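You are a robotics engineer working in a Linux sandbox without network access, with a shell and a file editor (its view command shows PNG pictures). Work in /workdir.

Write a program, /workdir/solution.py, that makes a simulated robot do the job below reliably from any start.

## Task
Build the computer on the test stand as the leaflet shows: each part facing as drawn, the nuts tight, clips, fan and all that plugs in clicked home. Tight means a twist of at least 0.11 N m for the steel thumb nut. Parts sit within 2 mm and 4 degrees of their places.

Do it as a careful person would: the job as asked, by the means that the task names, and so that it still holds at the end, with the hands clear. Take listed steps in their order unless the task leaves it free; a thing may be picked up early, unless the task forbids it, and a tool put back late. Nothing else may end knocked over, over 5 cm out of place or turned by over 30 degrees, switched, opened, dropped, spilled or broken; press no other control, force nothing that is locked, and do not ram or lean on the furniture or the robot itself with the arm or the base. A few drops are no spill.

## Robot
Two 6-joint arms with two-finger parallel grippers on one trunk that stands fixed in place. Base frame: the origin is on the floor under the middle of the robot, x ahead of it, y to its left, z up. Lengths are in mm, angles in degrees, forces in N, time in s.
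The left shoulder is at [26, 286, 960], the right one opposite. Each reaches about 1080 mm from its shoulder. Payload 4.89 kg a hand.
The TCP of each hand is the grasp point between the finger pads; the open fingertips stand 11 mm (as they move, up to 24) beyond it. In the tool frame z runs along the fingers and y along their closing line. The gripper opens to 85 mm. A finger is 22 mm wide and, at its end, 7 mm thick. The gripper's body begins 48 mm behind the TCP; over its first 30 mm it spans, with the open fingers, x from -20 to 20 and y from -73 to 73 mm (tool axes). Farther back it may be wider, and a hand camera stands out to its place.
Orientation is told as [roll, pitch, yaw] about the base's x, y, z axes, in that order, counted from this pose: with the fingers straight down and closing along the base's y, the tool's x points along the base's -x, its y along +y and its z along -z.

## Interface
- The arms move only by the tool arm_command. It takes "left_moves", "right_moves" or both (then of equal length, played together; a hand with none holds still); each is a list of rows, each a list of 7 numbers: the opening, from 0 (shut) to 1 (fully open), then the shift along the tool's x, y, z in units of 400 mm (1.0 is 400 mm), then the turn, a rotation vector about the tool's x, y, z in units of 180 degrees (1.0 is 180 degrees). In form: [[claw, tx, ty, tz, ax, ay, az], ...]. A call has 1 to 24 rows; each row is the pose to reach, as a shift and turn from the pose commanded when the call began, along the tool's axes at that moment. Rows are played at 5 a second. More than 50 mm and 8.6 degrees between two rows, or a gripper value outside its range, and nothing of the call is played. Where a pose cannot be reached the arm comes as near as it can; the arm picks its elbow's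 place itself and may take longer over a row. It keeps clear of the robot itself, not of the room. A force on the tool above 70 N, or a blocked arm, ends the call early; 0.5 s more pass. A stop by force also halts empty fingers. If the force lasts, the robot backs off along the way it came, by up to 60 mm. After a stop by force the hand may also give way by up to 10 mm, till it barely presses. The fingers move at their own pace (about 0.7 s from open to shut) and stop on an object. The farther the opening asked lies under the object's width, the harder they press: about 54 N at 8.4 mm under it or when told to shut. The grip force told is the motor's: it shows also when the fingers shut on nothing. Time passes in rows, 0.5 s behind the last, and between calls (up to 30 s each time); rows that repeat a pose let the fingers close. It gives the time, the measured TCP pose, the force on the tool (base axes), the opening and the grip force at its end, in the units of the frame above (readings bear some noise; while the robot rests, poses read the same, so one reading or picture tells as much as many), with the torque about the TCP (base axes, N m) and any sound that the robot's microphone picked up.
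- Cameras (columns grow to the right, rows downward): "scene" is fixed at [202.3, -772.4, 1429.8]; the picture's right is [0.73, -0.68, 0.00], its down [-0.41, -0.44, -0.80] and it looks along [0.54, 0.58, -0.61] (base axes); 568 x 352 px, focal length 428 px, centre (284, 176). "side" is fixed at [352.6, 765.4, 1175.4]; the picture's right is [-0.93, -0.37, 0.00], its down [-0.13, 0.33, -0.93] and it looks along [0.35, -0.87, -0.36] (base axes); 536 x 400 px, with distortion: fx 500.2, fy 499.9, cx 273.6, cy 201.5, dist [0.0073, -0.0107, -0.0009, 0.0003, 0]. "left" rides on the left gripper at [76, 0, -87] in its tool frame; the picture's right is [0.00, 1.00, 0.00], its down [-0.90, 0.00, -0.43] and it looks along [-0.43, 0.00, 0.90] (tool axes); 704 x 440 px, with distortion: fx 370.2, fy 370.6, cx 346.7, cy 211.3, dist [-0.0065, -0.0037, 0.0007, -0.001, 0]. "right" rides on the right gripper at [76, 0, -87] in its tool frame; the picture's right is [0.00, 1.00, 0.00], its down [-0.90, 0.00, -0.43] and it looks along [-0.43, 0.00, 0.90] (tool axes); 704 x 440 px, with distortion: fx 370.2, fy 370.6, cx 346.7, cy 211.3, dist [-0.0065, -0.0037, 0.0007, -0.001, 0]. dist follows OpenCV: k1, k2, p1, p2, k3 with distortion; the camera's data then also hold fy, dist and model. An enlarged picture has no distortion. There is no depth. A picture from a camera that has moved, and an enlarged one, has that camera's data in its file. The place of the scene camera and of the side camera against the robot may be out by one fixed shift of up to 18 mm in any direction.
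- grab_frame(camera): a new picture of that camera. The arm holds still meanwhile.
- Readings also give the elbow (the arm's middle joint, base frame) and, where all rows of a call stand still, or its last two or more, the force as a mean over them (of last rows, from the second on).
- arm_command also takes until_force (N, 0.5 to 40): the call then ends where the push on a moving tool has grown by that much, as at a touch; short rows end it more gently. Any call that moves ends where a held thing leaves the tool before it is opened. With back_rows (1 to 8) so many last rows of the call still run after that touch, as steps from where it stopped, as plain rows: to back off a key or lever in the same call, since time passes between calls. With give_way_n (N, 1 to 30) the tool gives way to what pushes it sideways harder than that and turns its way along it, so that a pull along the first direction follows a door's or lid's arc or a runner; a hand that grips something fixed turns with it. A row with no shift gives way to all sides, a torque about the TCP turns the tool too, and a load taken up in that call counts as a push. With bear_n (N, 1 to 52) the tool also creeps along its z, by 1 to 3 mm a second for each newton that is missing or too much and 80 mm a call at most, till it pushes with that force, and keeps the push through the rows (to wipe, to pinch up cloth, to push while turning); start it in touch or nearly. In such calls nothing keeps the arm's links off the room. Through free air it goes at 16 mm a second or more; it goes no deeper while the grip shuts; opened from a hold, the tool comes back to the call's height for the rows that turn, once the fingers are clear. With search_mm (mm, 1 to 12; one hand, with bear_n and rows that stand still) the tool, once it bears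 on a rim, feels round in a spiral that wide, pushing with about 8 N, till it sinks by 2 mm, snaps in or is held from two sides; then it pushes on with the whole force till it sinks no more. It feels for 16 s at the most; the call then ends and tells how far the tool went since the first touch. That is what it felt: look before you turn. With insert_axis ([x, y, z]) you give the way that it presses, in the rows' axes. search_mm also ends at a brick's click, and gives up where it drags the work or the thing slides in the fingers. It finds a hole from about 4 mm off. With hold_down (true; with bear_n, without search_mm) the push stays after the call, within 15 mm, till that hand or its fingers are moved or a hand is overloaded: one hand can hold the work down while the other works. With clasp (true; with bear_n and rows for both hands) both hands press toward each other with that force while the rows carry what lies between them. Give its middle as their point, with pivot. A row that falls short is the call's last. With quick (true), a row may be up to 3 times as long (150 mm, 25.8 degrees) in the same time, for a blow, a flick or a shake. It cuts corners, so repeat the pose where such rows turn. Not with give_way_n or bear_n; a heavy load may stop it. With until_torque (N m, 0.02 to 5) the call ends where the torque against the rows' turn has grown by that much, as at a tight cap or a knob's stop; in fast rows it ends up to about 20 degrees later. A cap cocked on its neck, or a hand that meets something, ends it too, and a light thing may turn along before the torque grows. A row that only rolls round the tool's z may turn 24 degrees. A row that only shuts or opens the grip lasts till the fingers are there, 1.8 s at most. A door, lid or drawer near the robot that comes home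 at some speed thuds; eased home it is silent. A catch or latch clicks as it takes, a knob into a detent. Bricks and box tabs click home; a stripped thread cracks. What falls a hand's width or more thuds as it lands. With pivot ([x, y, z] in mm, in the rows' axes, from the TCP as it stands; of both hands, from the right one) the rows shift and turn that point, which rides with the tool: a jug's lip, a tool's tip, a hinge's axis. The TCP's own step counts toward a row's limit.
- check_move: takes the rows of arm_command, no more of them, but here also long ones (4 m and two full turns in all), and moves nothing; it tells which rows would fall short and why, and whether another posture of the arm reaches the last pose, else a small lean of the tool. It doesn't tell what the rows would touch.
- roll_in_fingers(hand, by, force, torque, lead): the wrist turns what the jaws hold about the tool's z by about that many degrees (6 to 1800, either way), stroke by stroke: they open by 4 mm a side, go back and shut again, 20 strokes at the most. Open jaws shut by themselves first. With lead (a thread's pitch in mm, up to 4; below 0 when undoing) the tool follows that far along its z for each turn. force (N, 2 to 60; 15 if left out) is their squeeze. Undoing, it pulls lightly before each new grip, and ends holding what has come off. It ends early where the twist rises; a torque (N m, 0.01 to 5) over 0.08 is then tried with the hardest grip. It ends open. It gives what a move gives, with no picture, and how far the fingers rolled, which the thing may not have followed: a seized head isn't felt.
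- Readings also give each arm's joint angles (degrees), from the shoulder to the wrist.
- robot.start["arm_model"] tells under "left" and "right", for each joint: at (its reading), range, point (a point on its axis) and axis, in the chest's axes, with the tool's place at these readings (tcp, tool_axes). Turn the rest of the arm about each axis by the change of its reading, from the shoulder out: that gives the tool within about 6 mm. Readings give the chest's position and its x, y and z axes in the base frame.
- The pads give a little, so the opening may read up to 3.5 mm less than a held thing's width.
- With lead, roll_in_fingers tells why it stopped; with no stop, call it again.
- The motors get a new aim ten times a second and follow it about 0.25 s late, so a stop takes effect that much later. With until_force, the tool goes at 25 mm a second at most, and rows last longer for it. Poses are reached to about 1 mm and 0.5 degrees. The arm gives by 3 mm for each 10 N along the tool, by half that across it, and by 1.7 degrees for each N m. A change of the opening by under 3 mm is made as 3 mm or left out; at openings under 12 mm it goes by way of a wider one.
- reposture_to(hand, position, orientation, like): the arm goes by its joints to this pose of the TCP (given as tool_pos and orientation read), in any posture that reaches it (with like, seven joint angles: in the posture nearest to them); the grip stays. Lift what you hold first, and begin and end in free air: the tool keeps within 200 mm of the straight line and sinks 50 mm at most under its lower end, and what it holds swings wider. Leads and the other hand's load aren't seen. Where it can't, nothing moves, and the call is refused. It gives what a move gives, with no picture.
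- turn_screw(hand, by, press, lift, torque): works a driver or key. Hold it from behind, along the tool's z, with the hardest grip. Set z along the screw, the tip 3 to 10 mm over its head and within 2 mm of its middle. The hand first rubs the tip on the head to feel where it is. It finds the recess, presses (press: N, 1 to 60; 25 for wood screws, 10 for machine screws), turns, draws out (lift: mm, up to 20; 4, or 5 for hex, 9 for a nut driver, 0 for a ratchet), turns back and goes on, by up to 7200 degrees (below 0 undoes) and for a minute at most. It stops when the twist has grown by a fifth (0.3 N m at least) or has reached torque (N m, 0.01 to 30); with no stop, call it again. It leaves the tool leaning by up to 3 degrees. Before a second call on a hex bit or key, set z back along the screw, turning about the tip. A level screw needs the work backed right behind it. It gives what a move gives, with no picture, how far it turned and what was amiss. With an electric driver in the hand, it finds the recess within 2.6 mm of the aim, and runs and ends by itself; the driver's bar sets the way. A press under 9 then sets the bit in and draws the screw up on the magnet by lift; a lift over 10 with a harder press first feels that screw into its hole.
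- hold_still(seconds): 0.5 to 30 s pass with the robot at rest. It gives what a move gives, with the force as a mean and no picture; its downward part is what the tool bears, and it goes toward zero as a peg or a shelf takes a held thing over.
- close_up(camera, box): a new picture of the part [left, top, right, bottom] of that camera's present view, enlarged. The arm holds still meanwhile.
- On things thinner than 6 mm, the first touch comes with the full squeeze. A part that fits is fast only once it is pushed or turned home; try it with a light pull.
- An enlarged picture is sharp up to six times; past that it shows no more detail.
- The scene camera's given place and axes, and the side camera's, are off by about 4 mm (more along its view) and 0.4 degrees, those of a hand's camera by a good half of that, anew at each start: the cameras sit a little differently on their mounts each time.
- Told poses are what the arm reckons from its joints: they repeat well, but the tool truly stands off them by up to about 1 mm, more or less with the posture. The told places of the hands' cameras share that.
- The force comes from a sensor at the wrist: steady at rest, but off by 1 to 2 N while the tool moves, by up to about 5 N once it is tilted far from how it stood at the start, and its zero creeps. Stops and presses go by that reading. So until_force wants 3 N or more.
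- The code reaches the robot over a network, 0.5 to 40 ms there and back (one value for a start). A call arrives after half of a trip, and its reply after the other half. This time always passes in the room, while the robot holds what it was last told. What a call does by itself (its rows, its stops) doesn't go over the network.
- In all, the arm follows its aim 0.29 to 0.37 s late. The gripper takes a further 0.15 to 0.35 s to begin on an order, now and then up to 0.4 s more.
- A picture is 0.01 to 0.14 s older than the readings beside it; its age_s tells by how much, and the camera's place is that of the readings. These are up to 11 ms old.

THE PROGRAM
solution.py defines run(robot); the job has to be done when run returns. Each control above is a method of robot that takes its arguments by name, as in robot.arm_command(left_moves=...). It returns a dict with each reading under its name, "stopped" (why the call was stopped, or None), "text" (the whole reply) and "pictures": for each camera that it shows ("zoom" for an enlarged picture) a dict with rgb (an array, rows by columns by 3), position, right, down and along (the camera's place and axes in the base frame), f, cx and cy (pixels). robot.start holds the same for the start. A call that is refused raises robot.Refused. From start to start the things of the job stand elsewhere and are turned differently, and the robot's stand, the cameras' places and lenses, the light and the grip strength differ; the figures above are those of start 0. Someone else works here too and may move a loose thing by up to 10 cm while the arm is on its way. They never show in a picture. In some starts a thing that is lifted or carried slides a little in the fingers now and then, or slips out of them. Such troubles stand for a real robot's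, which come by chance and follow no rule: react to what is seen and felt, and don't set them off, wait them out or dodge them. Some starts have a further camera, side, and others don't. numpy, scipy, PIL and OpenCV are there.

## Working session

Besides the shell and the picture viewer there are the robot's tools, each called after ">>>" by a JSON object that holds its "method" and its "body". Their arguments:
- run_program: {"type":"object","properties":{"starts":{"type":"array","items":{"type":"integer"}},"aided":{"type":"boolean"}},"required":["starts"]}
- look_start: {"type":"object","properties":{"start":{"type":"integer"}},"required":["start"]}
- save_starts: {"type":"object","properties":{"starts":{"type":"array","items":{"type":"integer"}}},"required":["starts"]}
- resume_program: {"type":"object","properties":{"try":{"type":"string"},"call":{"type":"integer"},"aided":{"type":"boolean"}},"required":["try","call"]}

Start 0 reads:
t: 0.0
left_tool_pos: [581.0, 149.3, 1006.6]
left_orientation: [0.0, 0.1, 0.0]
left_ft_force: [0.1, 0.0, 0.2]
left_torque: [0.0, 0.02, 0.0]
left_opening: 85.3
left_grip_force: 0.1
left_joint angles: [14.3, 13.6, 0.0, 94.9, 108.4, 90.0, 14.2]
left_elbow: [155.1, 389.0, 1373.1]
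right_tool_pos: [522.3, -333.8, 1075.4]
right_orientation: [0.0, 0.0, 0.0]
right_ft_force: [-0.2, 0.1, 0.1]
right_torque: [-0.01, -0.02, 0.0]
right_opening: 85.3
right_grip_force: 0.1
right_joint angles: [-6.0, -4.8, 0.0, 104.5, 99.7, 90.0, -6.0]
right_elbow: [25.1, -409.1, 1383.9]
chest position: [0.0, 0.1, 959.9]
chest axes: [[1.0, 0.0, 0.0], [0.0, 1.0, 0.0], [0.0, 0.0, 1.0]]
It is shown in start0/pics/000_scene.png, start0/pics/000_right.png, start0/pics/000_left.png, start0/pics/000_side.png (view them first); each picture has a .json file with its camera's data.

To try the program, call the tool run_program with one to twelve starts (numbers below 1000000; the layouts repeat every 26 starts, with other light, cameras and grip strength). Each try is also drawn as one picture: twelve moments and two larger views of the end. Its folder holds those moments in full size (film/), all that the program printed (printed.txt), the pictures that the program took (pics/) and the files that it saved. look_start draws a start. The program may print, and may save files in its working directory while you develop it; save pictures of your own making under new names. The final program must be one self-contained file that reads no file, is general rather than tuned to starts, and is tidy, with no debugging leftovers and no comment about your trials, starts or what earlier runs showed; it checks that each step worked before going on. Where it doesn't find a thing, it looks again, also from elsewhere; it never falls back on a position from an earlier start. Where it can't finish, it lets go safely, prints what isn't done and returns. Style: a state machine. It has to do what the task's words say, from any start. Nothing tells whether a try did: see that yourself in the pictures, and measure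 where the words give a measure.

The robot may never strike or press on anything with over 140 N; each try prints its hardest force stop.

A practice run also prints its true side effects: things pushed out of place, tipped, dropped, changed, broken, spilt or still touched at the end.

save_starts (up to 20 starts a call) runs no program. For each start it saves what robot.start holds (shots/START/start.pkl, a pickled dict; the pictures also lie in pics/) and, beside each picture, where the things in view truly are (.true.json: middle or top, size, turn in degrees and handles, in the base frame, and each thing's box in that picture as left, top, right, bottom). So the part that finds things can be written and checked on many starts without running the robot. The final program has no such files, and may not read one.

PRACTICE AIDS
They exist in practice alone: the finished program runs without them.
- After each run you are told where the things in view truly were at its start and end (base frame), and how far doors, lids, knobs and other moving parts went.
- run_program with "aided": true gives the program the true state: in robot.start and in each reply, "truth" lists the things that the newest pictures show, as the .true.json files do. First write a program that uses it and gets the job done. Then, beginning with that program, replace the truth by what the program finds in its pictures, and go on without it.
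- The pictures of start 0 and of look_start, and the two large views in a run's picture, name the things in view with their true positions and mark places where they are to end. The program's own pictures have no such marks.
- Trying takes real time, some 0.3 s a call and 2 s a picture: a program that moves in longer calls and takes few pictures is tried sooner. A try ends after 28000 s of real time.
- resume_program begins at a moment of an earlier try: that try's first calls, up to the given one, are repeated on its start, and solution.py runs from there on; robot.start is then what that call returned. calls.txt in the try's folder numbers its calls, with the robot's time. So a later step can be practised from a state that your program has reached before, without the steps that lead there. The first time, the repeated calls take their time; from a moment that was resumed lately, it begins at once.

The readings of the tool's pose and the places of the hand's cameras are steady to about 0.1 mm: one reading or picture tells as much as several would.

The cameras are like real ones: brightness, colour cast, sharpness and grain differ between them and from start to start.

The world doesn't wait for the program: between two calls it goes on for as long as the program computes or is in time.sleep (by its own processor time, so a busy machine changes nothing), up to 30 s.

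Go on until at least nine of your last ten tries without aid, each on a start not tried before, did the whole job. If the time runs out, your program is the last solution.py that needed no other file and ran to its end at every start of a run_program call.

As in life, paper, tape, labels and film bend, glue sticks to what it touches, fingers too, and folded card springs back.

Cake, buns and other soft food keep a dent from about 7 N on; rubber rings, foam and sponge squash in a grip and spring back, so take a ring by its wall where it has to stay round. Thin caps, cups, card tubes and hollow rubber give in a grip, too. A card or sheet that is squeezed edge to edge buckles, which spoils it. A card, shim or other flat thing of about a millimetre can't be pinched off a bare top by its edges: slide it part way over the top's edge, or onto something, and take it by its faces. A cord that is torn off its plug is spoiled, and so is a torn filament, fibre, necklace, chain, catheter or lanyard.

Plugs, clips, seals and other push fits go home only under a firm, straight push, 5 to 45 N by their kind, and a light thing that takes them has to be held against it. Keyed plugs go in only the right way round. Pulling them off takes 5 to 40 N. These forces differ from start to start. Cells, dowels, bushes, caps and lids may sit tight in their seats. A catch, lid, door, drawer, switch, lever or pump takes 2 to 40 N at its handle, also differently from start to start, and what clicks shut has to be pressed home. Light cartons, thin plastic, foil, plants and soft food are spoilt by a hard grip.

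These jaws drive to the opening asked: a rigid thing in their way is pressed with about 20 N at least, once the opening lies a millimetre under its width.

```bash
cd /workdir; ls -laR . | head -100; nproc; free -g; python3 -c "import numpy, scipy, cv2, PIL; print(numpy.__version__, scipy.__version__, cv2.__version__, PIL.__version__)"; python3 --version; pip list 2>/dev/null
```

```text
.:
total 16
drwxr-xr-x  4 agent agent 4096 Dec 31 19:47 .
drwxr-xr-x 22 root  root  4096 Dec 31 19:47 ..
drwxr-xr-x  2 agent agent 4096 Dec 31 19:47 pics
drwxr-xr-x  3 agent agent 4096 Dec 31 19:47 start0

./pics:
total 8
drwxr-xr-x 2 agent agent 4096 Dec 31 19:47 .
drwxr-xr-x 4 agent agent 4096 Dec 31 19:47 ..

./start0:
total 12
drwxr-xr-x 3 agent agent 4096 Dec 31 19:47 .
drwxr-xr-x 4 agent agent 4096 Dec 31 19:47 ..
drwxr-xr-x 2 agent agent 4096 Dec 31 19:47 pics

./start0/pics:
total 1488
drwxr-xr-x 2 agent agent   4096 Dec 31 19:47 .
drwxr-xr-x 3 agent agent   4096 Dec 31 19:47 ..
-rw-r--r-- 1 agent agent    271 Jan  1  1970 000_left.json
-rw-r--r-- 1 agent agent 389996 Jan  1  1970 000_left.png
-rw-r--r-- 1 agent agent    272 Jan  1  1970 000_right.json
-rw-r--r-- 1 agent agent 396411 Jan  1  1970 000_right.png
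-rw-r--r-- 1 agent agent    196 Jan  1  1970 000_scene.json
-rw-r--r-- 1 agent agent 366290 Jan  1  1970 000_scene.png
-rw-r--r-- 1 agent agent    274 Jan  1  1970 000_side.json
-rw-r--r-- 1 agent agent 337107 Jan  1  1970 000_side.png
2
               total        used        free      shared  buff/cache   available
Mem:               3           0           3           0           0           3
Swap:              0           0           0
2.3.5 1.16.1 4.12.0 12.3.0
Python 3.13.15
```

View /workdir/start0/pics/000_scene.png

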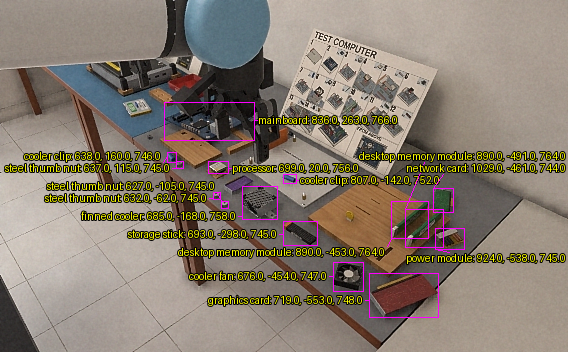

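View /workdir/start0/pics/000_right.png

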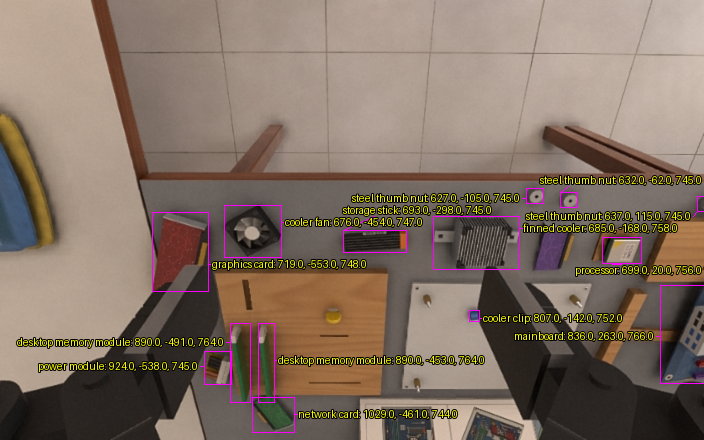

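View /workdir/start0/pics/000_left.png

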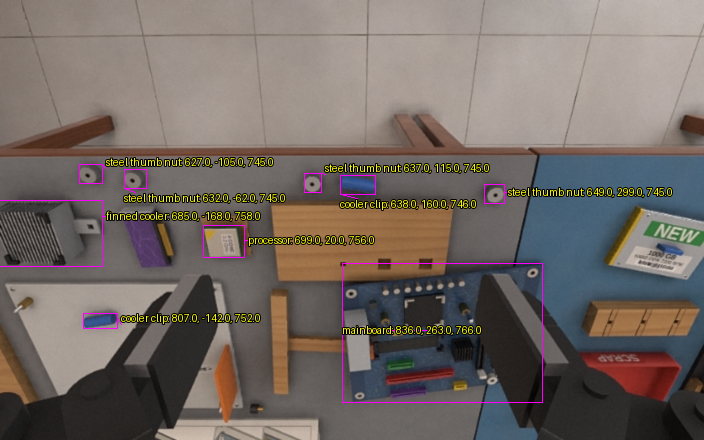

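View /workdir/start0/pics/000_side.png

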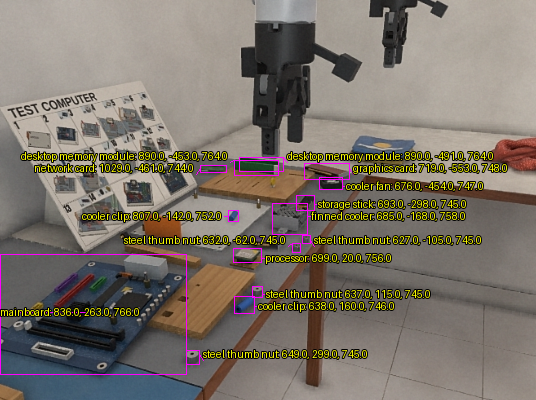

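>>> {"method": "save_starts", "body": {"starts": [0,1,2,3,4,5,6,7,8,9,10,11,12,13,14,15,16,17,18,19]}}

```text
shots/0: start.pkl, pics/000_scene.true.json, pics/000_right.true.json, pics/000_left.true.json, pics/000_side.true.json
shots/1: start.pkl, pics/000_scene.true.json, pics/000_right.true.json, pics/000_left.true.json, pics/000_side.true.json
shots/2: start.pkl, pics/000_scene.true.json, pics/000_right.true.json, pics/000_left.true.json, pics/000_side.true.json
shots/3: start.pkl, pics/000_scene.true.json, pics/000_right.true.json, pics/000_left.true.json, pics/000_side.true.json
shots/4: start.pkl, pics/000_scene.true.json, pics/000_right.true.json, pics/000_left.true.json, pics/000_side.true.json
shots/5: start.pkl, pics/000_scene.true.json, pics/000_right.true.json, pics/000_left.true.json, pics/000_side.true.json
shots/6: start.pkl, pics/000_scene.true.json, pics/000_right.true.json, pics/000_left.true.json, pics/000_side.true.json
shots/7: start.pkl, pics/000_scene.true.json, pics/000_right.true.json, pics/000_left.true.json, pics/000_side.true.json
shots/8: start.pkl, pics/000_scene.true.json, pics/000_right.true.json, pics/000_left.true.json, pics/000_side.true.json
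shots/9: start.pkl, pics/000_scene.true.json, pics/000_right.true.json, pics/000_left.true.json, pics/000_side.true.json
shots/10: start.pkl, pics/000_scene.true.json, pics/000_right.true.json, pics/000_left.true.json, pics/000_side.true.json
shots/11: start.pkl, pics/000_scene.true.json, pics/000_right.true.json, pics/000_left.true.json, pics/000_side.true.json
shots/12: start.pkl, pics/000_scene.true.json, pics/000_right.true.json, pics/000_left.true.json, pics/000_side.true.json
shots/13: start.pkl, pics/000_scene.true.json, pics/000_right.true.json, pics/000_left.true.json, pics/000_side.true.json
shots/14: start.pkl, pics/000_scene.true.json, pics/000_right.true.json, pics/000_left.true.json, pics/000_side.true.json
shots/15: start.pkl, pics/000_scene.true.json, pics/000_right.true.json, pics/000_left.true.json, pics/000_side.true.json
shots/16: start.pkl, pics/000_scene.true.json, pics/000_right.true.json, pics/000_left.true.json, pics/000_side.true.json
shots/17: start.pkl, pics/000_scene.true.json, pics/000_right.true.json, pics/000_left.true.json, pics/000_side.true.json
shots/18: start.pkl, pics/000_scene.true.json, pics/000_right.true.json, pics/000_left.true.json, pics/000_side.true.json
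shots/19: start.pkl, pics/000_scene.true.json, pics/000_right.true.json, pics/000_left.true.json, pics/000_side.true.json
```

```bash
cd /workdir; cat start0/pics/*.json; ls -R shots | head -40
```

```text
{"position": [505.5, 148.8, 1093.0], "right": [-0.0004, 1.0, 0.0002], "down": [0.9035, 0.0003, 0.4285], "along": [0.4285, 0.0003, -0.9035], "f": 370.2, "cx": 346.7, "cy": 211.3, "fy": 370.6, "dist": [-0.0065, -0.0037, 0.0007, -0.001, 0], "model": "radial", "age_s": 0.03}{"position": [446.9, -333.3, 1161.7], "right": [-0.0005, 1.0, 0.0001], "down": [0.9031, 0.0005, 0.4295], "along": [0.4295, 0.0002, -0.9031], "f": 370.2, "cx": 346.7, "cy": 211.3, "fy": 370.6, "dist": [-0.0065, -0.0037, 0.0007, -0.001, 0], "model": "radial", "age_s": 0.05}{"position": [202.3, -772.4, 1429.8], "right": [0.7311, -0.6823, 0.0], "down": [-0.4129, -0.4424, -0.7961], "along": [0.5432, 0.582, -0.6052], "f": 427.6, "cx": 284.0, "cy": 176.0, "age_s": 0.049}{"position": [352.6, 765.4, 1175.4], "right": [-0.9273, -0.3743, 0.0], "down": [-0.1338, 0.3315, -0.9339], "along": [0.3496, -0.866, -0.3575], "f": 500.2, "cx": 273.6, "cy": 201.5, "fy": 499.9, "dist": [0.0073, -0.0107, -0.0009, 0.0003, 0], "model": "radial", "age_s": 0.06}shots:
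0
1
10
11
12
13
14
15
16
17
18
19
2
3
4
5
6
7
8
9

shots/0:
pics
start.pkl

shots/0/pics:
000_left.json
000_left.png
000_left.true.json
000_right.json
000_right.png
000_right.true.json
000_scene.json
000_scene.png
000_scene.true.json
000_side.json
000_side.png
000_side.true.json
```

```bash
cd /workdir; for c in scene right left side; do echo == $c; cat shots/0/pics/000_$c.true.json; echo; done; python3 -c "
import pickle
d=pickle.load(open('shots/0/start.pkl','rb'))
for k,v in d.items():
    if k=='pictures':
        for c,p in v.items(): print(c,{a:(b if a!='rgb' else b.shape) for a,b in p.items()})
    else: print(k,v)
"
```

```text
== scene
{"time_s": 0.0, "things": [{"name": "mainboard", "centre": [836.0, 263.0, 766.0], "size": [226.0, 186.0, 30.0], "yaw": 94.0, "tilt": 5, "foot_top_z": [740.0, 792.0], "box": [164, 102, 254, 140]}, {"name": "processor", "centre": [699.0, 20.0, 756.0], "size": [38.0, 38.0, 6.0], "yaw": 1.0, "tilt": 0, "foot_top_z": [753.0, 758.0], "box": [208, 161, 228, 173]}, {"name": "finned cooler", "centre": [685.0, -168.0, 758.0], "size": [108.0, 58.0, 36.0], "yaw": 89.0, "tilt": 0, "foot_top_z": [740.0, 776.0], "box": [242, 186, 277, 219]}, {"name": "steel thumb nut", "centre": [649.0, 299.0, 745.0], "size": [16.0, 16.0, 10.0], "yaw": 78.0, "tilt": 0, "foot_top_z": [740.0, 750.0]}, {"name": "steel thumb nut", "centre": [627.0, -105.0, 745.0], "size": [16.0, 16.0, 10.0], "yaw": 45.0, "tilt": 0, "foot_top_z": [740.0, 750.0], "box": [221, 201, 228, 208]}, {"name": "steel thumb nut", "centre": [637.0, 115.0, 745.0], "size": [16.0, 16.0, 10.0], "yaw": 32.0, "tilt": 0, "foot_top_z": [740.0, 750.0], "box": [176, 161, 183, 168]}, {"name": "steel thumb nut", "centre": [632.0, -62.0, 745.0], "size": [16.0, 16.0, 10.0], "yaw": 166.0, "tilt": 0, "foot_top_z":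 [740.0, 750.0], "box": [213, 192, 220, 199]}, {"name": "storage stick", "centre": [693.0, -298.0, 745.0], "size": [80.0, 22.0, 10.0], "yaw": -86.0, "tilt": 0, "foot_top_z": [740.0, 750.0], "box": [283, 221, 317, 245]}, {"name": "cooler clip", "centre": [807.0, -142.0, 752.0], "size": [13.0, 13.0, 34.0], "yaw": 101.0, "tilt": 90, "foot_top_z": [746.0, 759.0], "box": [283, 174, 296, 183]}, {"name": "cooler clip", "centre": [638.0, 160.0, 746.0], "size": [13.0, 13.0, 34.0], "yaw": 169.0, "tilt": 90, "foot_top_z": [738.0, 754.0], "box": [167, 152, 176, 162]}, {"name": "cooler fan", "centre": [676.0, -454.0, 747.0], "size": [50.0, 50.0, 15.0], "yaw": 30.0, "tilt": 0, "foot_top_z": [740.0, 755.0], "box": [333, 262, 363, 291]}, {"name": "desktop memory module", "centre": [890.0, -453.0, 764.0], "size": [6.0, 133.0, 32.0], "yaw": -90.0, "tilt": 0, "foot_top_z": [748.0, 780.0], "box": [391, 201, 428, 238]}, {"name": "desktop memory module", "centre": [890.0, -491.0, 764.0], "size": [6.0, 133.0, 32.0], "yaw": -90.0, "tilt": 0, "foot_top_z": [748.0, 780.0], "box": [405, 209, 443, 247]}, {"name": "power module", "centre": [924.0, -538.0, 745.0], "size": [11.0, 52.0, 38.0], "yaw": -109.0, "tilt": 96, "foot_top_z": [738.0, 752.0], "box": [435, 228, 464, 249]}, {"name": "network card", "centre": [1029.0, -461.0, 744.0], "size": [72.0, 12.0, 44.0], "yaw": -151.0, "tilt": 90, "foot_top_z": [734.0, 753.0], "box": [433, 188, 453, 212]}, {"name": "graphics card", "centre": [719.0, -553.0, 748.0], "size": [122.0, 15.0, 58.0], "yaw": -20.0, "tilt": 90, "foot_top_z": [740.0, 755.0], "box": [369, 273, 438, 317]}]}
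== right
{"time_s": 0.0, "things": [{"name": "mainboard", "centre": [836.0, 263.0, 766.0], "size": [226.0, 186.0, 30.0], "yaw": 94.0, "tilt": 5, "foot_top_z": [740.0, 792.0], "box": [660, 285, 712, 383]}, {"name": "processor", "centre": [699.0, 20.0, 756.0], "size": [38.0, 38.0, 6.0], "yaw": 1.0, "tilt": 0, "foot_top_z": [753.0, 758.0], "box": [602, 237, 641, 263]}, {"name": "finned cooler", "centre": [685.0, -168.0, 758.0], "size": [108.0, 58.0, 36.0], "yaw": 89.0, "tilt": 0, "foot_top_z": [740.0, 776.0], "box": [433, 216, 519, 269]}, {"name": "steel thumb nut", "centre": [649.0, 299.0, 745.0], "size": [16.0, 16.0, 10.0], "yaw": 78.0, "tilt": 0, "foot_top_z": [740.0, 750.0]}, {"name": "steel thumb nut", "centre": [627.0, -105.0, 745.0], "size": [16.0, 16.0, 10.0], "yaw": 45.0, "tilt": 0, "foot_top_z": [740.0, 750.0], "box": [526, 188, 543, 203]}, {"name": "steel thumb nut", "centre": [637.0, 115.0, 745.0], "size": [16.0, 16.0, 10.0], "yaw": 32.0, "tilt": 0, "foot_top_z": [740.0, 750.0], "box": [697, 196, 712, 211]}, {"name": "steel thumb nut", "centre": [632.0, -62.0, 745.0], "size": [16.0, 16.0, 10.0], "yaw": 166.0, "tilt": 0, "foot_top_z": [740.0, 750.0], "box": [560, 192, 577, 207]}, {"name": "storage stick", "centre": [693.0, -298.0, 745.0], "size": [80.0, 22.0, 10.0], "yaw": -86.0, "tilt": 0, "foot_top_z": [740.0, 750.0], "box": [343, 230, 406, 252]}, {"name": "cooler clip", "centre": [807.0, -142.0, 752.0], "size": [13.0, 13.0, 34.0], "yaw": 101.0, "tilt": 90, "foot_top_z": [746.0, 759.0], "box": [469, 310, 479, 321]}, {"name": "cooler clip", "centre": [638.0, 160.0, 746.0], "size": [13.0, 13.0, 34.0], "yaw": 169.0, "tilt": 90, "foot_top_z": [738.0, 754.0]}, {"name": "cooler fan", "centre": [676.0, -454.0, 747.0], "size": [50.0, 50.0, 15.0], "yaw": 30.0, "tilt": 0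, "foot_top_z": [740.0, 755.0], "box": [224, 205, 281, 257]}, {"name": "desktop memory module", "centre": [890.0, -453.0, 764.0], "size": [6.0, 133.0, 32.0], "yaw": -90.0, "tilt": 0, "foot_top_z": [748.0, 780.0], "box": [258, 323, 274, 402]}, {"name": "desktop memory module", "centre": [890.0, -491.0, 764.0], "size": [6.0, 133.0, 32.0], "yaw": -90.0, "tilt": 0, "foot_top_z": [748.0, 780.0], "box": [230, 323, 250, 402]}, {"name": "power module", "centre": [924.0, -538.0, 745.0], "size": [11.0, 52.0, 38.0], "yaw": -109.0, "tilt": 96, "foot_top_z": [738.0, 752.0], "box": [204, 351, 231, 384]}, {"name": "network card", "centre": [1029.0, -461.0, 744.0], "size": [72.0, 12.0, 44.0], "yaw": -151.0, "tilt": 90, "foot_top_z": [734.0, 753.0], "box": [252, 397, 294, 432]}, {"name": "graphics card", "centre": [719.0, -553.0, 748.0], "size": [122.0, 15.0, 58.0], "yaw": -20.0, "tilt": 90, "foot_top_z": [740.0, 755.0], "box": [152, 212, 208, 291]}]}
== left
{"time_s": 0.0, "things": [{"name": "mainboard", "centre": [836.0, 263.0, 766.0], "size": [226.0, 186.0, 30.0], "yaw": 94.0, "tilt": 5, "foot_top_z": [740.0, 792.0], "box": [342, 263, 542, 402]}, {"name": "processor", "centre": [699.0, 20.0, 756.0], "size": [38.0, 38.0, 6.0], "yaw": 1.0, "tilt": 0, "foot_top_z": [753.0, 758.0], "box": [203, 225, 244, 257]}, {"name": "finned cooler", "centre": [685.0, -168.0, 758.0], "size": [108.0, 58.0, 36.0], "yaw": 89.0, "tilt": 0, "foot_top_z": [740.0, 776.0], "box": [-15, 200, 102, 266]}, {"name": "steel thumb nut", "centre": [649.0, 299.0, 745.0], "size": [16.0, 16.0, 10.0], "yaw": 78.0, "tilt": 0, "foot_top_z": [740.0, 750.0], "box": [484, 184, 504, 203]}, {"name": "steel thumb nut", "centre": [627.0, -105.0, 745.0], "size": [16.0, 16.0, 10.0], "yaw": 45.0, "tilt": 0, "foot_top_z": [740.0, 750.0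], "box": [79, 164, 102, 183]}, {"name": "steel thumb nut", "centre": [637.0, 115.0, 745.0], "size": [16.0, 16.0, 10.0], "yaw": 32.0, "tilt": 0, "foot_top_z": [740.0, 750.0], "box": [304, 173, 321, 192]}, {"name": "steel thumb nut", "centre": [632.0, -62.0, 745.0], "size": [16.0, 16.0, 10.0], "yaw": 166.0, "tilt": 0, "foot_top_z": [740.0, 750.0], "box": [124, 169, 146, 188]}, {"name": "storage stick", "centre": [693.0, -298.0, 745.0], "size": [80.0, 22.0, 10.0], "yaw": -86.0, "tilt": 0, "foot_top_z": [740.0, 750.0]}, {"name": "cooler clip", "centre": [807.0, -142.0, 752.0], "size": [13.0, 13.0, 34.0], "yaw": 101.0, "tilt": 90, "foot_top_z": [746.0, 759.0], "box": [83, 313, 117, 328]}, {"name": "cooler clip", "centre": [638.0, 160.0, 746.0], "size": [13.0, 13.0, 34.0], "yaw": 169.0, "tilt": 90, "foot_top_z": [738.0, 754.0], "box": [340, 175, 375, 194]}, {"name": "cooler fan", "centre": [676.0, -454.0, 747.0], "size": [50.0, 50.0, 15.0], "yaw": 30.0, "tilt": 0, "foot_top_z": [740.0, 755.0]}, {"name": "desktop memory module", "centre": [890.0, -453.0, 764.0], "size": [6.0, 133.0, 32.0], "yaw": -90.0, "tilt": 0, "foot_top_z": [748.0, 780.0]}, {"name": "desktop memory module", "centre": [890.0, -491.0, 764.0], "size": [6.0, 133.0, 32.0], "yaw": -90.0, "tilt": 0, "foot_top_z": [748.0, 780.0]}, {"name": "power module", "centre": [924.0, -538.0, 745.0], "size": [11.0, 52.0, 38.0], "yaw": -109.0, "tilt": 96, "foot_top_z": [738.0, 752.0]}, {"name": "network card", "centre": [1029.0, -461.0, 744.0], "size": [72.0, 12.0, 44.0], "yaw": -151.0, "tilt": 90, "foot_top_z": [734.0, 753.0]}, {"name": "graphics card", "centre": [719.0, -553.0, 748.0], "size": [122.0, 15.0, 58.0], "yaw": -20.0, "tilt": 90, "foot_top_z": [740.0, 755.0]}]}
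== side
{"time_s": 0.0, "things": [{"name": "mainboard", "centre": [836.0, 263.0, 766.0], "size": [226.0, 186.0, 30.0], "yaw": 94.0, "tilt": 5, "foot_top_z": [740.0, 792.0], "box": [0, 254, 186, 374]}, {"name": "processor", "centre": [699.0, 20.0, 756.0], "size": [38.0, 38.0, 6.0], "yaw": 1.0, "tilt": 0, "foot_top_z": [753.0, 758.0], "box": [233, 248, 261, 262]}, {"name": "finned cooler", "centre": [685.0, -168.0, 758.0], "size": [108.0, 58.0, 36.0], "yaw": 89.0, "tilt": 0, "foot_top_z": [740.0, 776.0], "box": [272, 203, 307, 234]}, {"name": "steel thumb nut", "centre": [649.0, 299.0, 745.0], "size": [16.0, 16.0, 10.0], "yaw": 78.0, "tilt": 0, "foot_top_z": [740.0, 750.0], "box": [186, 350, 199, 364]}, {"name": "steel thumb nut", "centre": [627.0, -105.0, 745.0], "size": [16.0, 16.0, 10.0], "yaw": 45.0, "tilt": 0, "foot_top_z": [740.0, 750.0], "box": [302, 235, 310, 243]}, {"name": "steel thumb nut", "centre": [637.0, 115.0, 745.0], "size": [16.0, 16.0, 10.0], "yaw": 32.0, "tilt": 0, "foot_top_z": [740.0, 750.0], "box": [252, 286, 262, 297]}, {"name": "steel thumb nut", "centre": [632.0, -62.0, 745.0], "size": [16.0, 16.0, 10.0], "yaw": 166.0, "tilt": 0, "foot_top_z": [740.0, 750.0], "box": [292, 243, 300, 252]}, {"name": "storage stick", "centre": [693.0, -298.0, 745.0], "size": [80.0, 22.0, 10.0], "yaw": -86.0, "tilt": 0, "foot_top_z": [740.0, 750.0], "box": [296, 195, 314, 210]}, {"name": "cooler clip", "centre": [807.0, -142.0, 752.0], "size": [13.0, 13.0, 34.0], "yaw": 101.0, "tilt": 90, "foot_top_z": [746.0, 759.0], "box": [228, 210, 238, 221]}, {"name": "cooler clip", "centre": [638.0, 160.0, 746.0], "size": [13.0, 13.0, 34.0], "yaw": 169.0, "tilt": 90, "foot_top_z": [738.0, 754.0], "box": [234, 296, 254, 313]}, {"name": "cooler fan", "centre": [676.0, -454.0, 747.0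], "size": [50.0, 50.0, 15.0], "yaw": 30.0, "tilt": 0, "foot_top_z": [740.0, 755.0], "box": [319, 177, 342, 189]}, {"name": "desktop memory module", "centre": [890.0, -453.0, 764.0], "size": [6.0, 133.0, 32.0], "yaw": -90.0, "tilt": 0, "foot_top_z": [748.0, 780.0], "box": [234, 160, 278, 175]}, {"name": "desktop memory module", "centre": [890.0, -491.0, 764.0], "size": [6.0, 133.0, 32.0], "yaw": -90.0, "tilt": 0, "foot_top_z": [748.0, 780.0], "box": [239, 157, 283, 171]}, {"name": "power module", "centre": [924.0, -538.0, 745.0], "size": [11.0, 52.0, 38.0], "yaw": -109.0, "tilt": 96, "foot_top_z": [738.0, 752.0]}, {"name": "network card", "centre": [1029.0, -461.0, 744.0], "size": [72.0, 12.0, 44.0], "yaw": -151.0, "tilt": 90, "foot_top_z": [734.0, 753.0], "box": [200, 165, 226, 172]}, {"name": "graphics card", "centre": [719.0, -553.0, 748.0], "size": [122.0, 15.0, 58.0], "yaw": -20.0, "tilt": 90, "foot_top_z": [740.0, 755.0], "box": [304, 163, 349, 179]}]}
stopped None
text t: 0.0
left_tool_pos: [581.0, 149.3, 1006.6]
left_orientation: [0.0, 0.1, 0.0]
left_ft_force: [0.1, 0.0, 0.2]
left_torque: [0.0, 0.02, 0.0]
left_opening: 85.3
left_grip_force: 0.1
left_joint angles: [14.3, 13.6, 0.0, 94.9, 108.4, 90.0, 14.2]
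left_elbow: [155.1, 389.0, 1373.1]
right_tool_pos: [522.3, -333.8, 1075.4]
right_orientation: [0.0, 0.0, 0.0]
right_ft_force: [-0.2, 0.1, 0.1]
right_torque: [-0.01, -0.02, 0.0]
right_opening: 85.3
right_grip_force: 0.1
right_joint angles: [-6.0, -4.8, 0.0, 104.5, 99.7, 90.0, -6.0]
right_elbow: [25.1, -409.1, 1383.9]
chest position: [0.0, 0.1, 959.9]
chest axes: [[1.0, 0.0, 0.0], [0.0, 1.0, 0.0], [0.0, 0.0, 1.0]]
t 0.0
left_tool_pos [581.0, 149.3, 1006.6]
left_orientation [0.0, 0.1, 0.0]
left_ft_force [0.1, 0.0, 0.2]
left_torque [0.0, 0.02, 0.0]
left_opening 85.3
left_grip_force 0.1
left_joint angles [14.3, 13.6, 0.0, 94.9, 108.4, 90.0, 14.2]
left_elbow [155.1, 389.0, 1373.1]
right_tool_pos [522.3, -333.8, 1075.4]
right_orientation [0.0, 0.0, 0.0]
right_ft_force [-0.2, 0.1, 0.1]
right_torque [-0.01, -0.02, 0.0]
right_opening 85.3
right_grip_force 0.1
right_joint angles [-6.0, -4.8, 0.0, 104.5, 99.7, 90.0, -6.0]
right_elbow [25.1, -409.1, 1383.9]
chest position [0.0, 0.1, 959.9]
chest axes [[1.0, 0.0, 0.0], [0.0, 1.0, 0.0], [0.0, 0.0, 1.0]]
scene {'position': array([ 202.3, -772.4, 1429.8]), 'right': array([ 0.7311, -0.6823,  0.    ]), 'down': array([-0.4129, -0.4424, -0.7961]), 'along': array([ 0.5432,  0.582 , -0.6052]), 'f': 427.6, 'cx': 284.0, 'cy': 176.0, 'age_s': 0.049, 'rgb': (352, 568, 3)}
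right {'position': array([ 446.9, -333.3, 1161.7]), 'right': array([-5.e-04,  1.e+00,  1.e-04]), 'down': array([9.031e-01, 5.000e-04, 4.295e-01]), 'along': array([ 4.295e-01,  2.000e-04, -9.031e-01]), 'f': 370.2, 'cx': 346.7, 'cy': 211.3, 'fy': 370.6, 'dist': array([-0.0065, -0.0037,  0.0007, -0.001 ,  0.    ]), 'model': 'radial', 'age_s': 0.05, 'rgb': (440, 704, 3)}
left {'position': array([ 505.5,  148.8, 1093. ]), 'right': array([-4.e-04,  1.e+00,  2.e-04]), 'down': array([9.035e-01, 3.000e-04, 4.285e-01]), 'along': array([ 4.285e-01,  3.000e-04, -9.035e-01]), 'f': 370.2, 'cx': 346.7, 'cy': 211.3, 'fy': 370.6, 'dist': array([-0.0065, -0.0037,  0.0007, -0.001 ,  0.    ]), 'model': 'radial', 'age_s': 0.03, 'rgb': (440, 704, 3)}
side {'position': array([ 352.6,  765.4, 1175.4]), 'right': array([-0.9273, -0.3743,  0.    ]), 'down': array([-0.1338,  0.3315, -0.9339]), 'along': array([ 0.3496, -0.866 , -0.3575]), 'f': 500.2, 'cx': 273.6, 'cy': 201.5, 'fy': 499.9, 'dist': array([ 0.0073, -0.0107, -0.0009,  0.0003,  0.    ]), 'model': 'radial', 'age_s': 0.06, 'rgb': (400, 536, 3)}
arm_model {'left': {'at': [14.27, 13.61, 0.01, 94.89, 108.44, 90.0, 14.24], 'range': [[-170.0, 170.0], [-95.0, 112.0], [0.0, 0.0], [2.0, 164.0], [-66.0, 273.0], [-170.0, 170.0], [-175.0, 175.0]], 'point': [[60.0, 420.0, 0.0], [26.0, 286.3, 0.0], [26.0, 286.3, 0.0], [155.2, 388.6, 413.1], [515.5, 297.0, 288.7], [484.2, 173.9, 288.7], [581.0, 149.3, 188.6]], 'axis': [[0.0, 0.0, -1.0], [0.2464, 0.9692, 0.0], [0.0, 0.0, 0.0], [0.2464, 0.9692, 0.0], [-0.2464, -0.9692, 0.0], [0.9692, -0.2464, -0.001], [0.001, -0.0003, 1.0]], 'slides': [False, False, False, False, False, False, False], 'tcp': [580.9, 149.3, 46.5], 'tool_axes': [[-1.0, 0.0005, 0.001], [0.0005, 1.0, 0.0003], [-0.001, 0.0003, -1.0]]}, 'right':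 {'at': [-6.03, -4.81, 0.0, 104.5, 99.68, 89.99, -6.02], 'range': [[-170.0, 170.0], [-95.0, 112.0], [0.0, 0.0], [2.0, 164.0], [-66.0, 273.0], [-170.0, 170.0], [-175.0, 175.0]], 'point': [[60.0, -420.0, 0.0], [74.5, -282.8, 0.0], [74.5, -282.8, 0.0], [25.3, -409.3, 423.5], [409.5, -449.9, 357.6], [422.9, -323.6, 357.6], [522.3, -334.1, 257.6]], 'axis': [[0.0, 0.0, 1.0], [0.105, 0.9945, 0.0], [0.0, 0.0, 0.0], [0.105, 0.9945, 0.0], [-0.105, -0.9945, 0.0], [-0.9945, 0.105, 0.0001], [0.0, 0.0003, -1.0]], 'slides': [False, False, False, False, False, False, False], 'tcp': [522.3, -334.0, 115.5], 'tool_axes': [[-1.0, 0.0002, 0.0], [0.0002, 1.0, 0.0003], [0.0, 0.0003, -1.0]]}}
```

>>> {"method": "save_starts", "body": {"starts": [20,21,22,23,24,25,26,27,52]}}

```text
shots/20: start.pkl, pics/000_scene.true.json, pics/000_right.true.json, pics/000_left.true.json, pics/000_side.true.json
shots/21: start.pkl, pics/000_scene.true.json, pics/000_right.true.json, pics/000_left.true.json, pics/000_side.true.json
shots/22: start.pkl, pics/000_scene.true.json, pics/000_right.true.json, pics/000_left.true.json, pics/000_side.true.json
shots/23: start.pkl, pics/000_scene.true.json, pics/000_right.true.json, pics/000_left.true.json, pics/000_side.true.json
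shots/24: start.pkl, pics/000_scene.true.json, pics/000_right.true.json, pics/000_left.true.json, pics/000_side.true.json
shots/25: start.pkl, pics/000_scene.true.json, pics/000_right.true.json, pics/000_left.true.json, pics/000_side.true.json
shots/26: start.pkl, pics/000_scene.true.json, pics/000_right.true.json, pics/000_left.true.json, pics/000_side.true.json
shots/27: start.pkl, pics/000_scene.true.json, pics/000_right.true.json, pics/000_left.true.json, pics/000_side.true.json
shots/52: start.pkl, pics/000_scene.true.json, pics/000_right.true.json, pics/000_left.true.json, pics/000_side.true.json
```

```bash
cd /workdir; mkdir -p tools v; cat > tools/mont.py <<'E'
import sys,cv2,numpy as np
def mont(files,out,cols=2,scale=1.0,labels=None):
    ims=[cv2.imread(f) if isinstance(f,str) else f for f in files]
    h=max(i.shape[0] for i in ims); w=max(i.shape[1] for i in ims)
    rows=(len(ims)+cols-1)//cols
    M=np.zeros((rows*h,cols*w,3),np.uint8)
    for k,i in enumerate(ims):
        i=i.copy()
        lab=labels[k] if labels else (files[k] if isinstance(files[k],str) else str(k))
        cv2.putText(i,lab[-40:],(3,14),0,0.5,(0,255,255),1)
        M[k//cols*h:k//cols*h+i.shape[0],k%cols*w:k%cols*w+i.shape[1]]=i
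    if scale!=1: M=cv2.resize(M,None,fx=scale,fy=scale,interpolation=cv2.INTER_AREA if scale<1 else cv2.INTER_CUBIC)
    cv2.imwrite(out,M)
if __name__=='__main__':
    mont(sys.argv[4:],sys.argv[1],int(sys.argv[2]),float(sys.argv[3]))
E
python3 tools/mont.py v/a.png 3 1 shots/{0,1,2,3,4,5,6,7,8}/pics/000_scene.png
python3 - <<'E'
import json
for s in list(range(28))+[52]:
    T={}
    seen=[]
    for c in ['scene','right','left','side']:
        try: d=json.load(open(f'/workdir/shots/{s}/pics/000_{c}.true.json'))
        except: continue
        for t in d['things']:
            k=(t['name'],tuple(t['centre']))
            if k not in seen: seen.append(k); T[k]=t
    if s<5:
      print('--',s)
      for k,t in T.items(): print(t['name'],t['centre'],t['size'],t['yaw'],t['tilt'],t['foot_top_z'], {a:b for a,b in t.items() if a not in ('name','centre','size','yaw','tilt','foot_top_z','box')})
    else: print(s,len(T),sorted(set(k[0] for k in T)) if len(T)!=16 else '')
E
```

```text
-- 0
mainboard [836.0, 263.0, 766.0] [226.0, 186.0, 30.0] 94.0 5 [740.0, 792.0] {}
processor [699.0, 20.0, 756.0] [38.0, 38.0, 6.0] 1.0 0 [753.0, 758.0] {}
finned cooler [685.0, -168.0, 758.0] [108.0, 58.0, 36.0] 89.0 0 [740.0, 776.0] {}
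steel thumb nut [649.0, 299.0, 745.0] [16.0, 16.0, 10.0] 78.0 0 [740.0, 750.0] {}
steel thumb nut [627.0, -105.0, 745.0] [16.0, 16.0, 10.0] 45.0 0 [740.0, 750.0] {}
steel thumb nut [637.0, 115.0, 745.0] [16.0, 16.0, 10.0] 32.0 0 [740.0, 750.0] {}
steel thumb nut [632.0, -62.0, 745.0] [16.0, 16.0, 10.0] 166.0 0 [740.0, 750.0] {}
storage stick [693.0, -298.0, 745.0] [80.0, 22.0, 10.0] -86.0 0 [740.0, 750.0] {}
cooler clip [807.0, -142.0, 752.0] [13.0, 13.0, 34.0] 101.0 90 [746.0, 759.0] {}
cooler clip [638.0, 160.0, 746.0] [13.0, 13.0, 34.0] 169.0 90 [738.0, 754.0] {}
cooler fan [676.0, -454.0, 747.0] [50.0, 50.0, 15.0] 30.0 0 [740.0, 755.0] {}
desktop memory module [890.0, -453.0, 764.0] [6.0, 133.0, 32.0] -90.0 0 [748.0, 780.0] {}
desktop memory module [890.0, -491.0, 764.0] [6.0, 133.0, 32.0] -90.0 0 [748.0, 780.0] {}
power module [924.0, -538.0, 745.0] [11.0, 52.0, 38.0] -109.0 96 [738.0, 752.0] {}
network card [1029.0, -461.0, 744.0] [72.0, 12.0, 44.0] -151.0 90 [734.0, 753.0] {}
graphics card [719.0, -553.0, 748.0] [122.0, 15.0, 58.0] -20.0 90 [740.0, 755.0] {}
-- 1
mainboard [866.0, 203.0, 769.0] [226.0, 186.0, 30.0] -90.0 0 [754.0, 784.0] {}
processor [711.0, 21.0, 756.0] [38.0, 38.0, 6.0] 15.0 0 [753.0, 758.0] {}
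finned cooler [680.0, -163.0, 758.0] [108.0, 58.0, 36.0] -180.0 0 [740.0, 776.0] {}
steel thumb nut [663.0, 156.0, 757.0] [16.0, 16.0, 10.0] 120.0 0 [752.0, 762.0] {}
steel thumb nut [657.0, 288.0, 745.0] [16.0, 16.0, 10.0] -19.0 0 [740.0, 750.0] {}
steel thumb nut [744.0, 115.0, 757.0] [16.0, 16.0, 10.0] 90.0 0 [752.0, 762.0] {}
steel thumb nut [880.0, -108.0, 751.0] [16.0, 16.0, 10.0] -22.0 0 [746.0, 756.0] {}
storage stick [648.0, -66.0, 745.0] [80.0, 22.0, 10.0] -102.0 0 [740.0, 750.0] {}
cooler clip [778.0, 56.0, 746.0] [13.0, 13.0, 34.0] -116.0 90 [740.0, 753.0] {}
cooler clip [837.0, -191.0, 752.0] [13.0, 13.0, 34.0] -97.0 90 [746.0, 759.0] {}
cooler fan [672.0, -414.0, 747.0] [50.0, 50.0, 15.0] -155.0 0 [740.0, 755.0] {}
desktop memory module [890.0, -453.0, 764.0] [6.0, 133.0, 32.0] -90.0 0 [748.0, 780.0] {}
desktop memory module [890.0, -491.0, 764.0] [6.0, 133.0, 32.0] -90.0 0 [748.0, 780.0] {}
power module [706.0, -329.0, 745.0] [11.0, 52.0, 38.0] 37.0 96 [738.0, 752.0] {}
network card [934.0, -174.0, 750.0] [72.0, 12.0, 44.0] -171.0 90 [740.0, 759.0] {}
graphics card [725.0, -271.0, 757.0] [122.0, 15.0, 58.0] -2.0 53 [734.0, 781.0] {}
-- 2
mainboard [885.0, 155.0, 769.0] [226.0, 186.0, 30.0] -90.0 0 [754.0, 784.0] {}
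processor [690.0, 4.0, 756.0] [38.0, 38.0, 6.0] -3.0 0 [753.0, 758.0] {}
finned cooler [663.0, -100.0, 758.0] [108.0, 58.0, 36.0] -90.0 0 [740.0, 776.0] {}
steel thumb nut [887.0, -117.0, 751.0] [16.0, 16.0, 10.0] 159.0 0 [746.0, 756.0] {}
steel thumb nut [767.0, 187.0, 745.0] [16.0, 16.0, 10.0] -64.0 0 [740.0, 750.0] {}
steel thumb nut [684.0, 327.0, 745.0] [16.0, 16.0, 10.0] -120.0 0 [740.0, 750.0] {}
steel thumb nut [627.0, 28.0, 745.0] [16.0, 16.0, 10.0] 48.0 0 [740.0, 750.0] {}
storage stick [701.0, -306.0, 745.0] [80.0, 22.0, 10.0] -92.0 0 [740.0, 750.0] {}
cooler clip [750.0, 29.0, 746.0] [13.0, 13.0, 34.0] 65.0 90 [740.0, 753.0] {}
cooler clip [768.0, 233.0, 746.0] [13.0, 13.0, 34.0] -136.0 90 [740.0, 753.0] {}
cooler fan [675.0, -208.0, 747.0] [50.0, 50.0, 15.0] 158.0 0 [740.0, 755.0] {}
desktop memory module [890.0, -453.0, 764.0] [6.0, 133.0, 32.0] -90.0 0 [748.0, 780.0] {}
desktop memory module [890.0, -491.0, 764.0] [6.0, 133.0, 32.0] -90.0 0 [748.0, 780.0] {}
power module [662.0, -407.0, 745.0] [11.0, 52.0, 38.0] 160.0 96 [738.0, 752.0] {}
network card [670.0, -545.0, 744.0] [72.0, 12.0, 44.0] 176.0 90 [734.0, 753.0] {}
graphics card [816.0, -142.0, 754.0] [122.0, 15.0, 58.0] 93.0 90 [746.0, 761.0] {}
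-- 3
mainboard [883.0, 263.0, 766.0] [226.0, 186.0, 30.0] -180.0 7 [740.0, 792.0] {}
processor [697.0, -3.0, 756.0] [38.0, 38.0, 6.0] 5.0 0 [753.0, 758.0] {}
finned cooler [693.0, -106.0, 758.0] [108.0, 58.0, 36.0] -92.0 0 [740.0, 776.0] {}
steel thumb nut [767.0, 75.0, 747.0] [16.0, 16.0, 10.0] -75.0 90 [737.0, 758.0] {}
steel thumb nut [842.0, -42.0, 751.0] [16.0, 16.0, 10.0] 102.0 0 [746.0, 756.0] {}
steel thumb nut [909.0, -99.0, 751.0] [16.0, 16.0, 10.0] 5.0 0 [746.0, 756.0] {}
steel thumb nut [735.0, 289.0, 745.0] [16.0, 16.0, 10.0] 105.0 0 [740.0, 750.0] {}
storage stick [680.0, -366.0, 745.0] [80.0, 22.0, 10.0] 91.0 0 [740.0, 750.0] {}
cooler clip [685.0, 295.0, 746.0] [13.0, 13.0, 34.0] 61.0 90 [740.0, 753.0] {}
cooler clip [830.0, 40.0, 746.0] [13.0, 13.0, 34.0] -111.0 90 [738.0, 754.0] {}
cooler fan [682.0, -245.0, 747.0] [50.0, 50.0, 15.0] 139.0 0 [740.0, 755.0] {}
desktop memory module [890.0, -453.0, 764.0] [6.0, 133.0, 32.0] -90.0 0 [748.0, 780.0] {}
desktop memory module [890.0, -491.0, 764.0] [6.0, 133.0, 32.0] -90.0 0 [748.0, 780.0] {}
power module [652.0, -366.0, 749.0] [11.0, 52.0, 38.0] -179.0 107 [738.0, 760.0] {}
network card [807.0, -175.0, 750.0] [72.0, 12.0, 44.0] -136.0 90 [740.0, 759.0] {}
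graphics card [855.0, -577.0, 748.0] [122.0, 15.0, 58.0] -27.0 90 [740.0, 755.0] {}
-- 4
mainboard [885.0, 155.0, 769.0] [226.0, 186.0, 30.0] -90.0 0 [754.0, 784.0] {}
processor [698.0, 21.0, 756.0] [38.0, 38.0, 6.0] 27.0 0 [753.0, 758.0] {}
finned cooler [654.0, -88.0, 758.0] [108.0, 58.0, 36.0] -142.0 0 [740.0, 776.0] {}
steel thumb nut [638.0, 159.0, 745.0] [16.0, 16.0, 10.0] 152.0 0 [740.0, 750.0] {}
steel thumb nut [764.0, 236.0, 745.0] [16.0, 16.0, 10.0] -63.0 0 [740.0, 750.0] {}
steel thumb nut [872.0, -115.0, 751.0] [16.0, 16.0, 10.0] 176.0 0 [746.0, 756.0] {}
steel thumb nut [833.0, -88.0, 751.0] [16.0, 16.0, 10.0] -49.0 0 [746.0, 756.0] {}
storage stick [700.0, -337.0, 745.0] [80.0, 22.0, 10.0] -78.0 0 [740.0, 750.0] {}
cooler clip [635.0, 279.0, 746.0] [13.0, 13.0, 34.0] -36.0 90 [740.0, 753.0] {}
cooler clip [707.0, 288.0, 746.0] [13.0, 13.0, 34.0] -140.0 90 [740.0, 753.0] {}
cooler fan [684.0, -194.0, 747.0] [50.0, 50.0, 15.0] -79.0 0 [740.0, 755.0] {}
desktop memory module [890.0, -453.0, 764.0] [6.0, 133.0, 32.0] -90.0 0 [748.0, 780.0] {}
desktop memory module [890.0, -491.0, 764.0] [6.0, 133.0, 32.0] -90.0 0 [748.0, 780.0] {}
power module [949.0, -259.0, 748.0] [11.0, 52.0, 38.0] -90.0 105 [738.0, 759.0] {}
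network card [700.0, -571.0, 744.0] [72.0, 12.0, 44.0] -44.0 90 [734.0, 753.0] {}
graphics card [1039.0, -420.0, 748.0] [122.0, 15.0, 58.0] 87.0 90 [740.0, 755.0] {}
5 16 
6 16 
7 16 
8 16 
9 16 
10 16 
11 16 
12 16 
13 16 
14 16 
15 16 
16 16 
17 16 
18 16 
19 16 
20 16 
21 16 
22 16 
23 16 
24 16 
25 16 
26 16 
27 16 
52 16 
```

View /workdir/v/a.png

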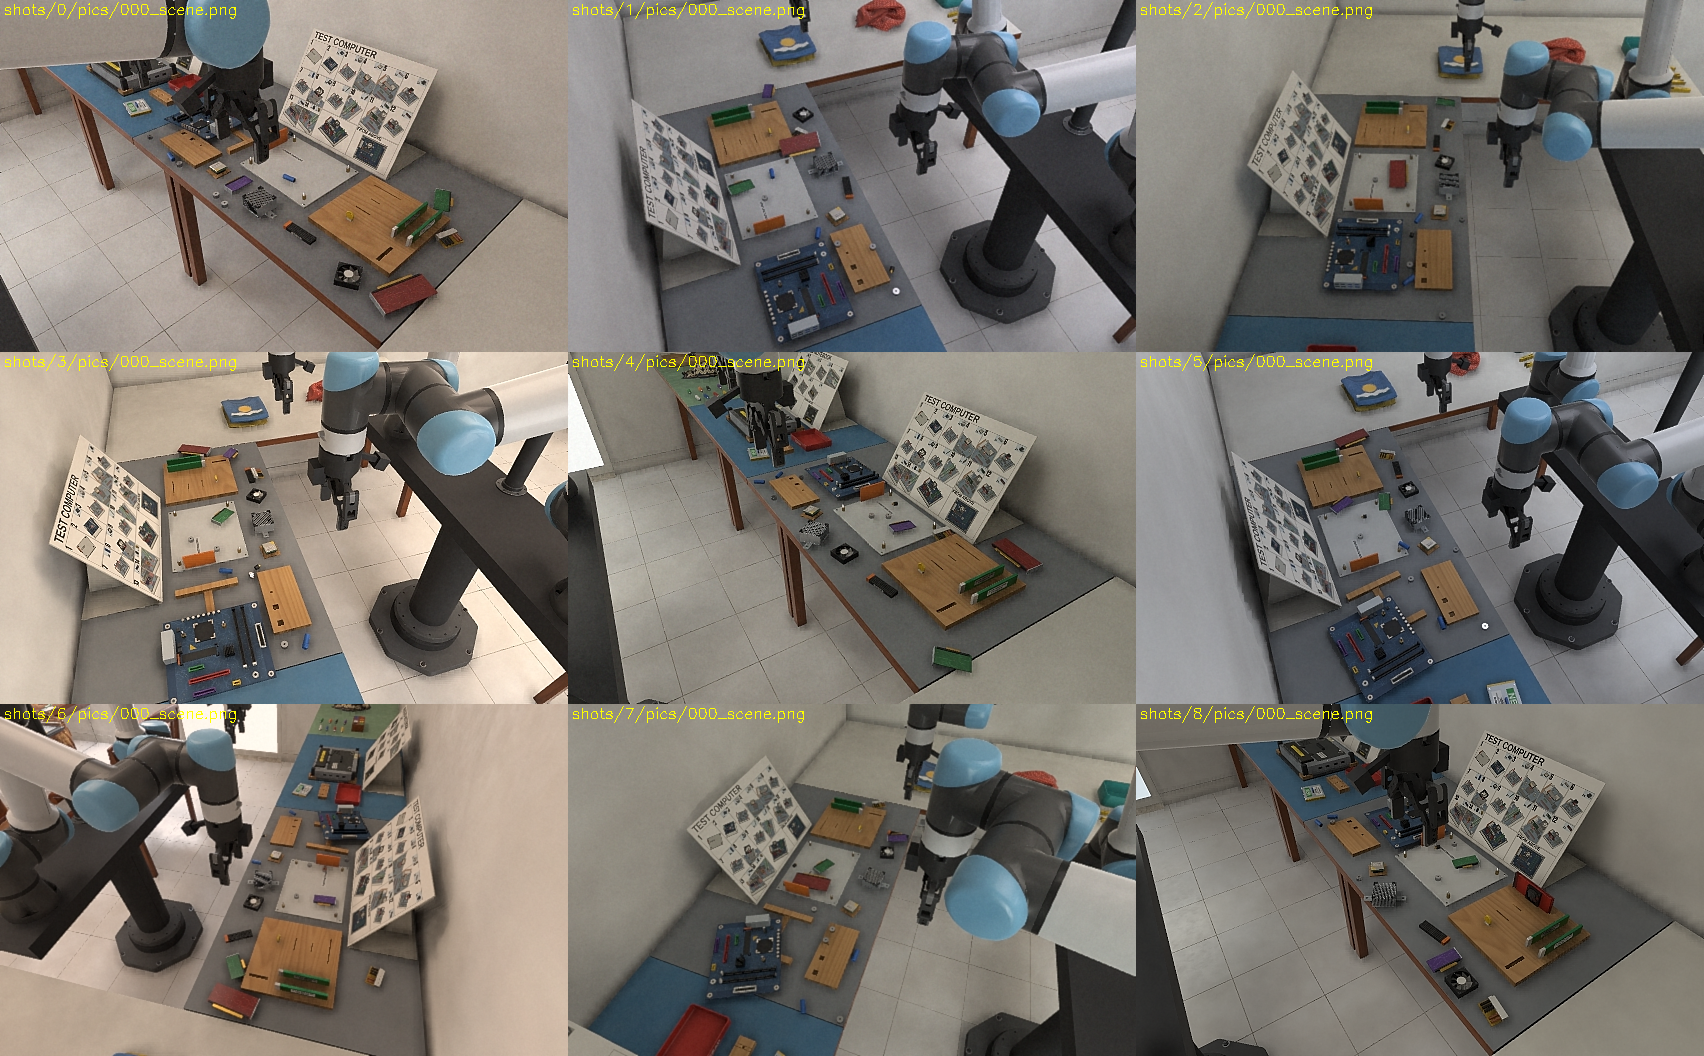

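```bash
cd /workdir; cat > solution.py <<'E'
import numpy as np, cv2, time, sys
from scipy.spatial.transform import Rotation as Rot
R0=np.diag([-1.,1.,-1.])
def rpy2R(o): return Rot.from_euler('xyz',o,degrees=True).as_matrix()@R0
def R2rpy(R): return Rot.from_matrix(R@R0).as_euler('xyz',degrees=True)
def run(robot):
    print([a for a in dir(robot) if not a.startswith('_')])
    st=[robot.start]
    def pose(h): return np.array(st[0][h+'_tool_pos']), rpy2R(st[0][h+'_orientation'])
    def move(h,p,R,op=1):
        p0,R0_=pose(h)
        d=R0_.T@(np.array(p)-p0); rv=Rot.from_matrix(R0_.T@R).as_rotvec(degrees=True)
        n=int(max(np.linalg.norm(d)/45,np.linalg.norm(rv)/8))+1
        rows=[[op]+list(d*k/n/400)+list(rv*k/n/180) for k in range(1,n+1)]
        r=robot.arm_command(**{h+'_moves':rows})
        print(r['text']); print(list(r.keys()), list(r.get('pictures',{}).keys()))
        st[0]=r
    move('right',[720,-130,1080],rpy2R([0,-25,0]))
    r=robot.grab_frame(camera='right')
    print(r['text'],r.keys())
    r=robot.close_up(camera='right',box=[200,100,500,300])
    print(r['text'],r.keys(),{k:{a:(b if a!='rgb' else b.shape) for a,b in v.items()} for k,v in r['pictures'].items()})
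    r=robot.close_up(camera='scene',box=[280,25,440,185])
    print(r['text'],r.keys(),{k:{a:(b if a!='rgb' else b.shape) for a,b in v.items()} for k,v in r['pictures'].items()})
    r=robot.check_move(right_moves=[[1,0,0,0.1,0,0,0],[1,-2,0,0.1,0,0,0]])
    print(r)
    print(st[0].get('truth'))
E
```

```text
(no output)
```

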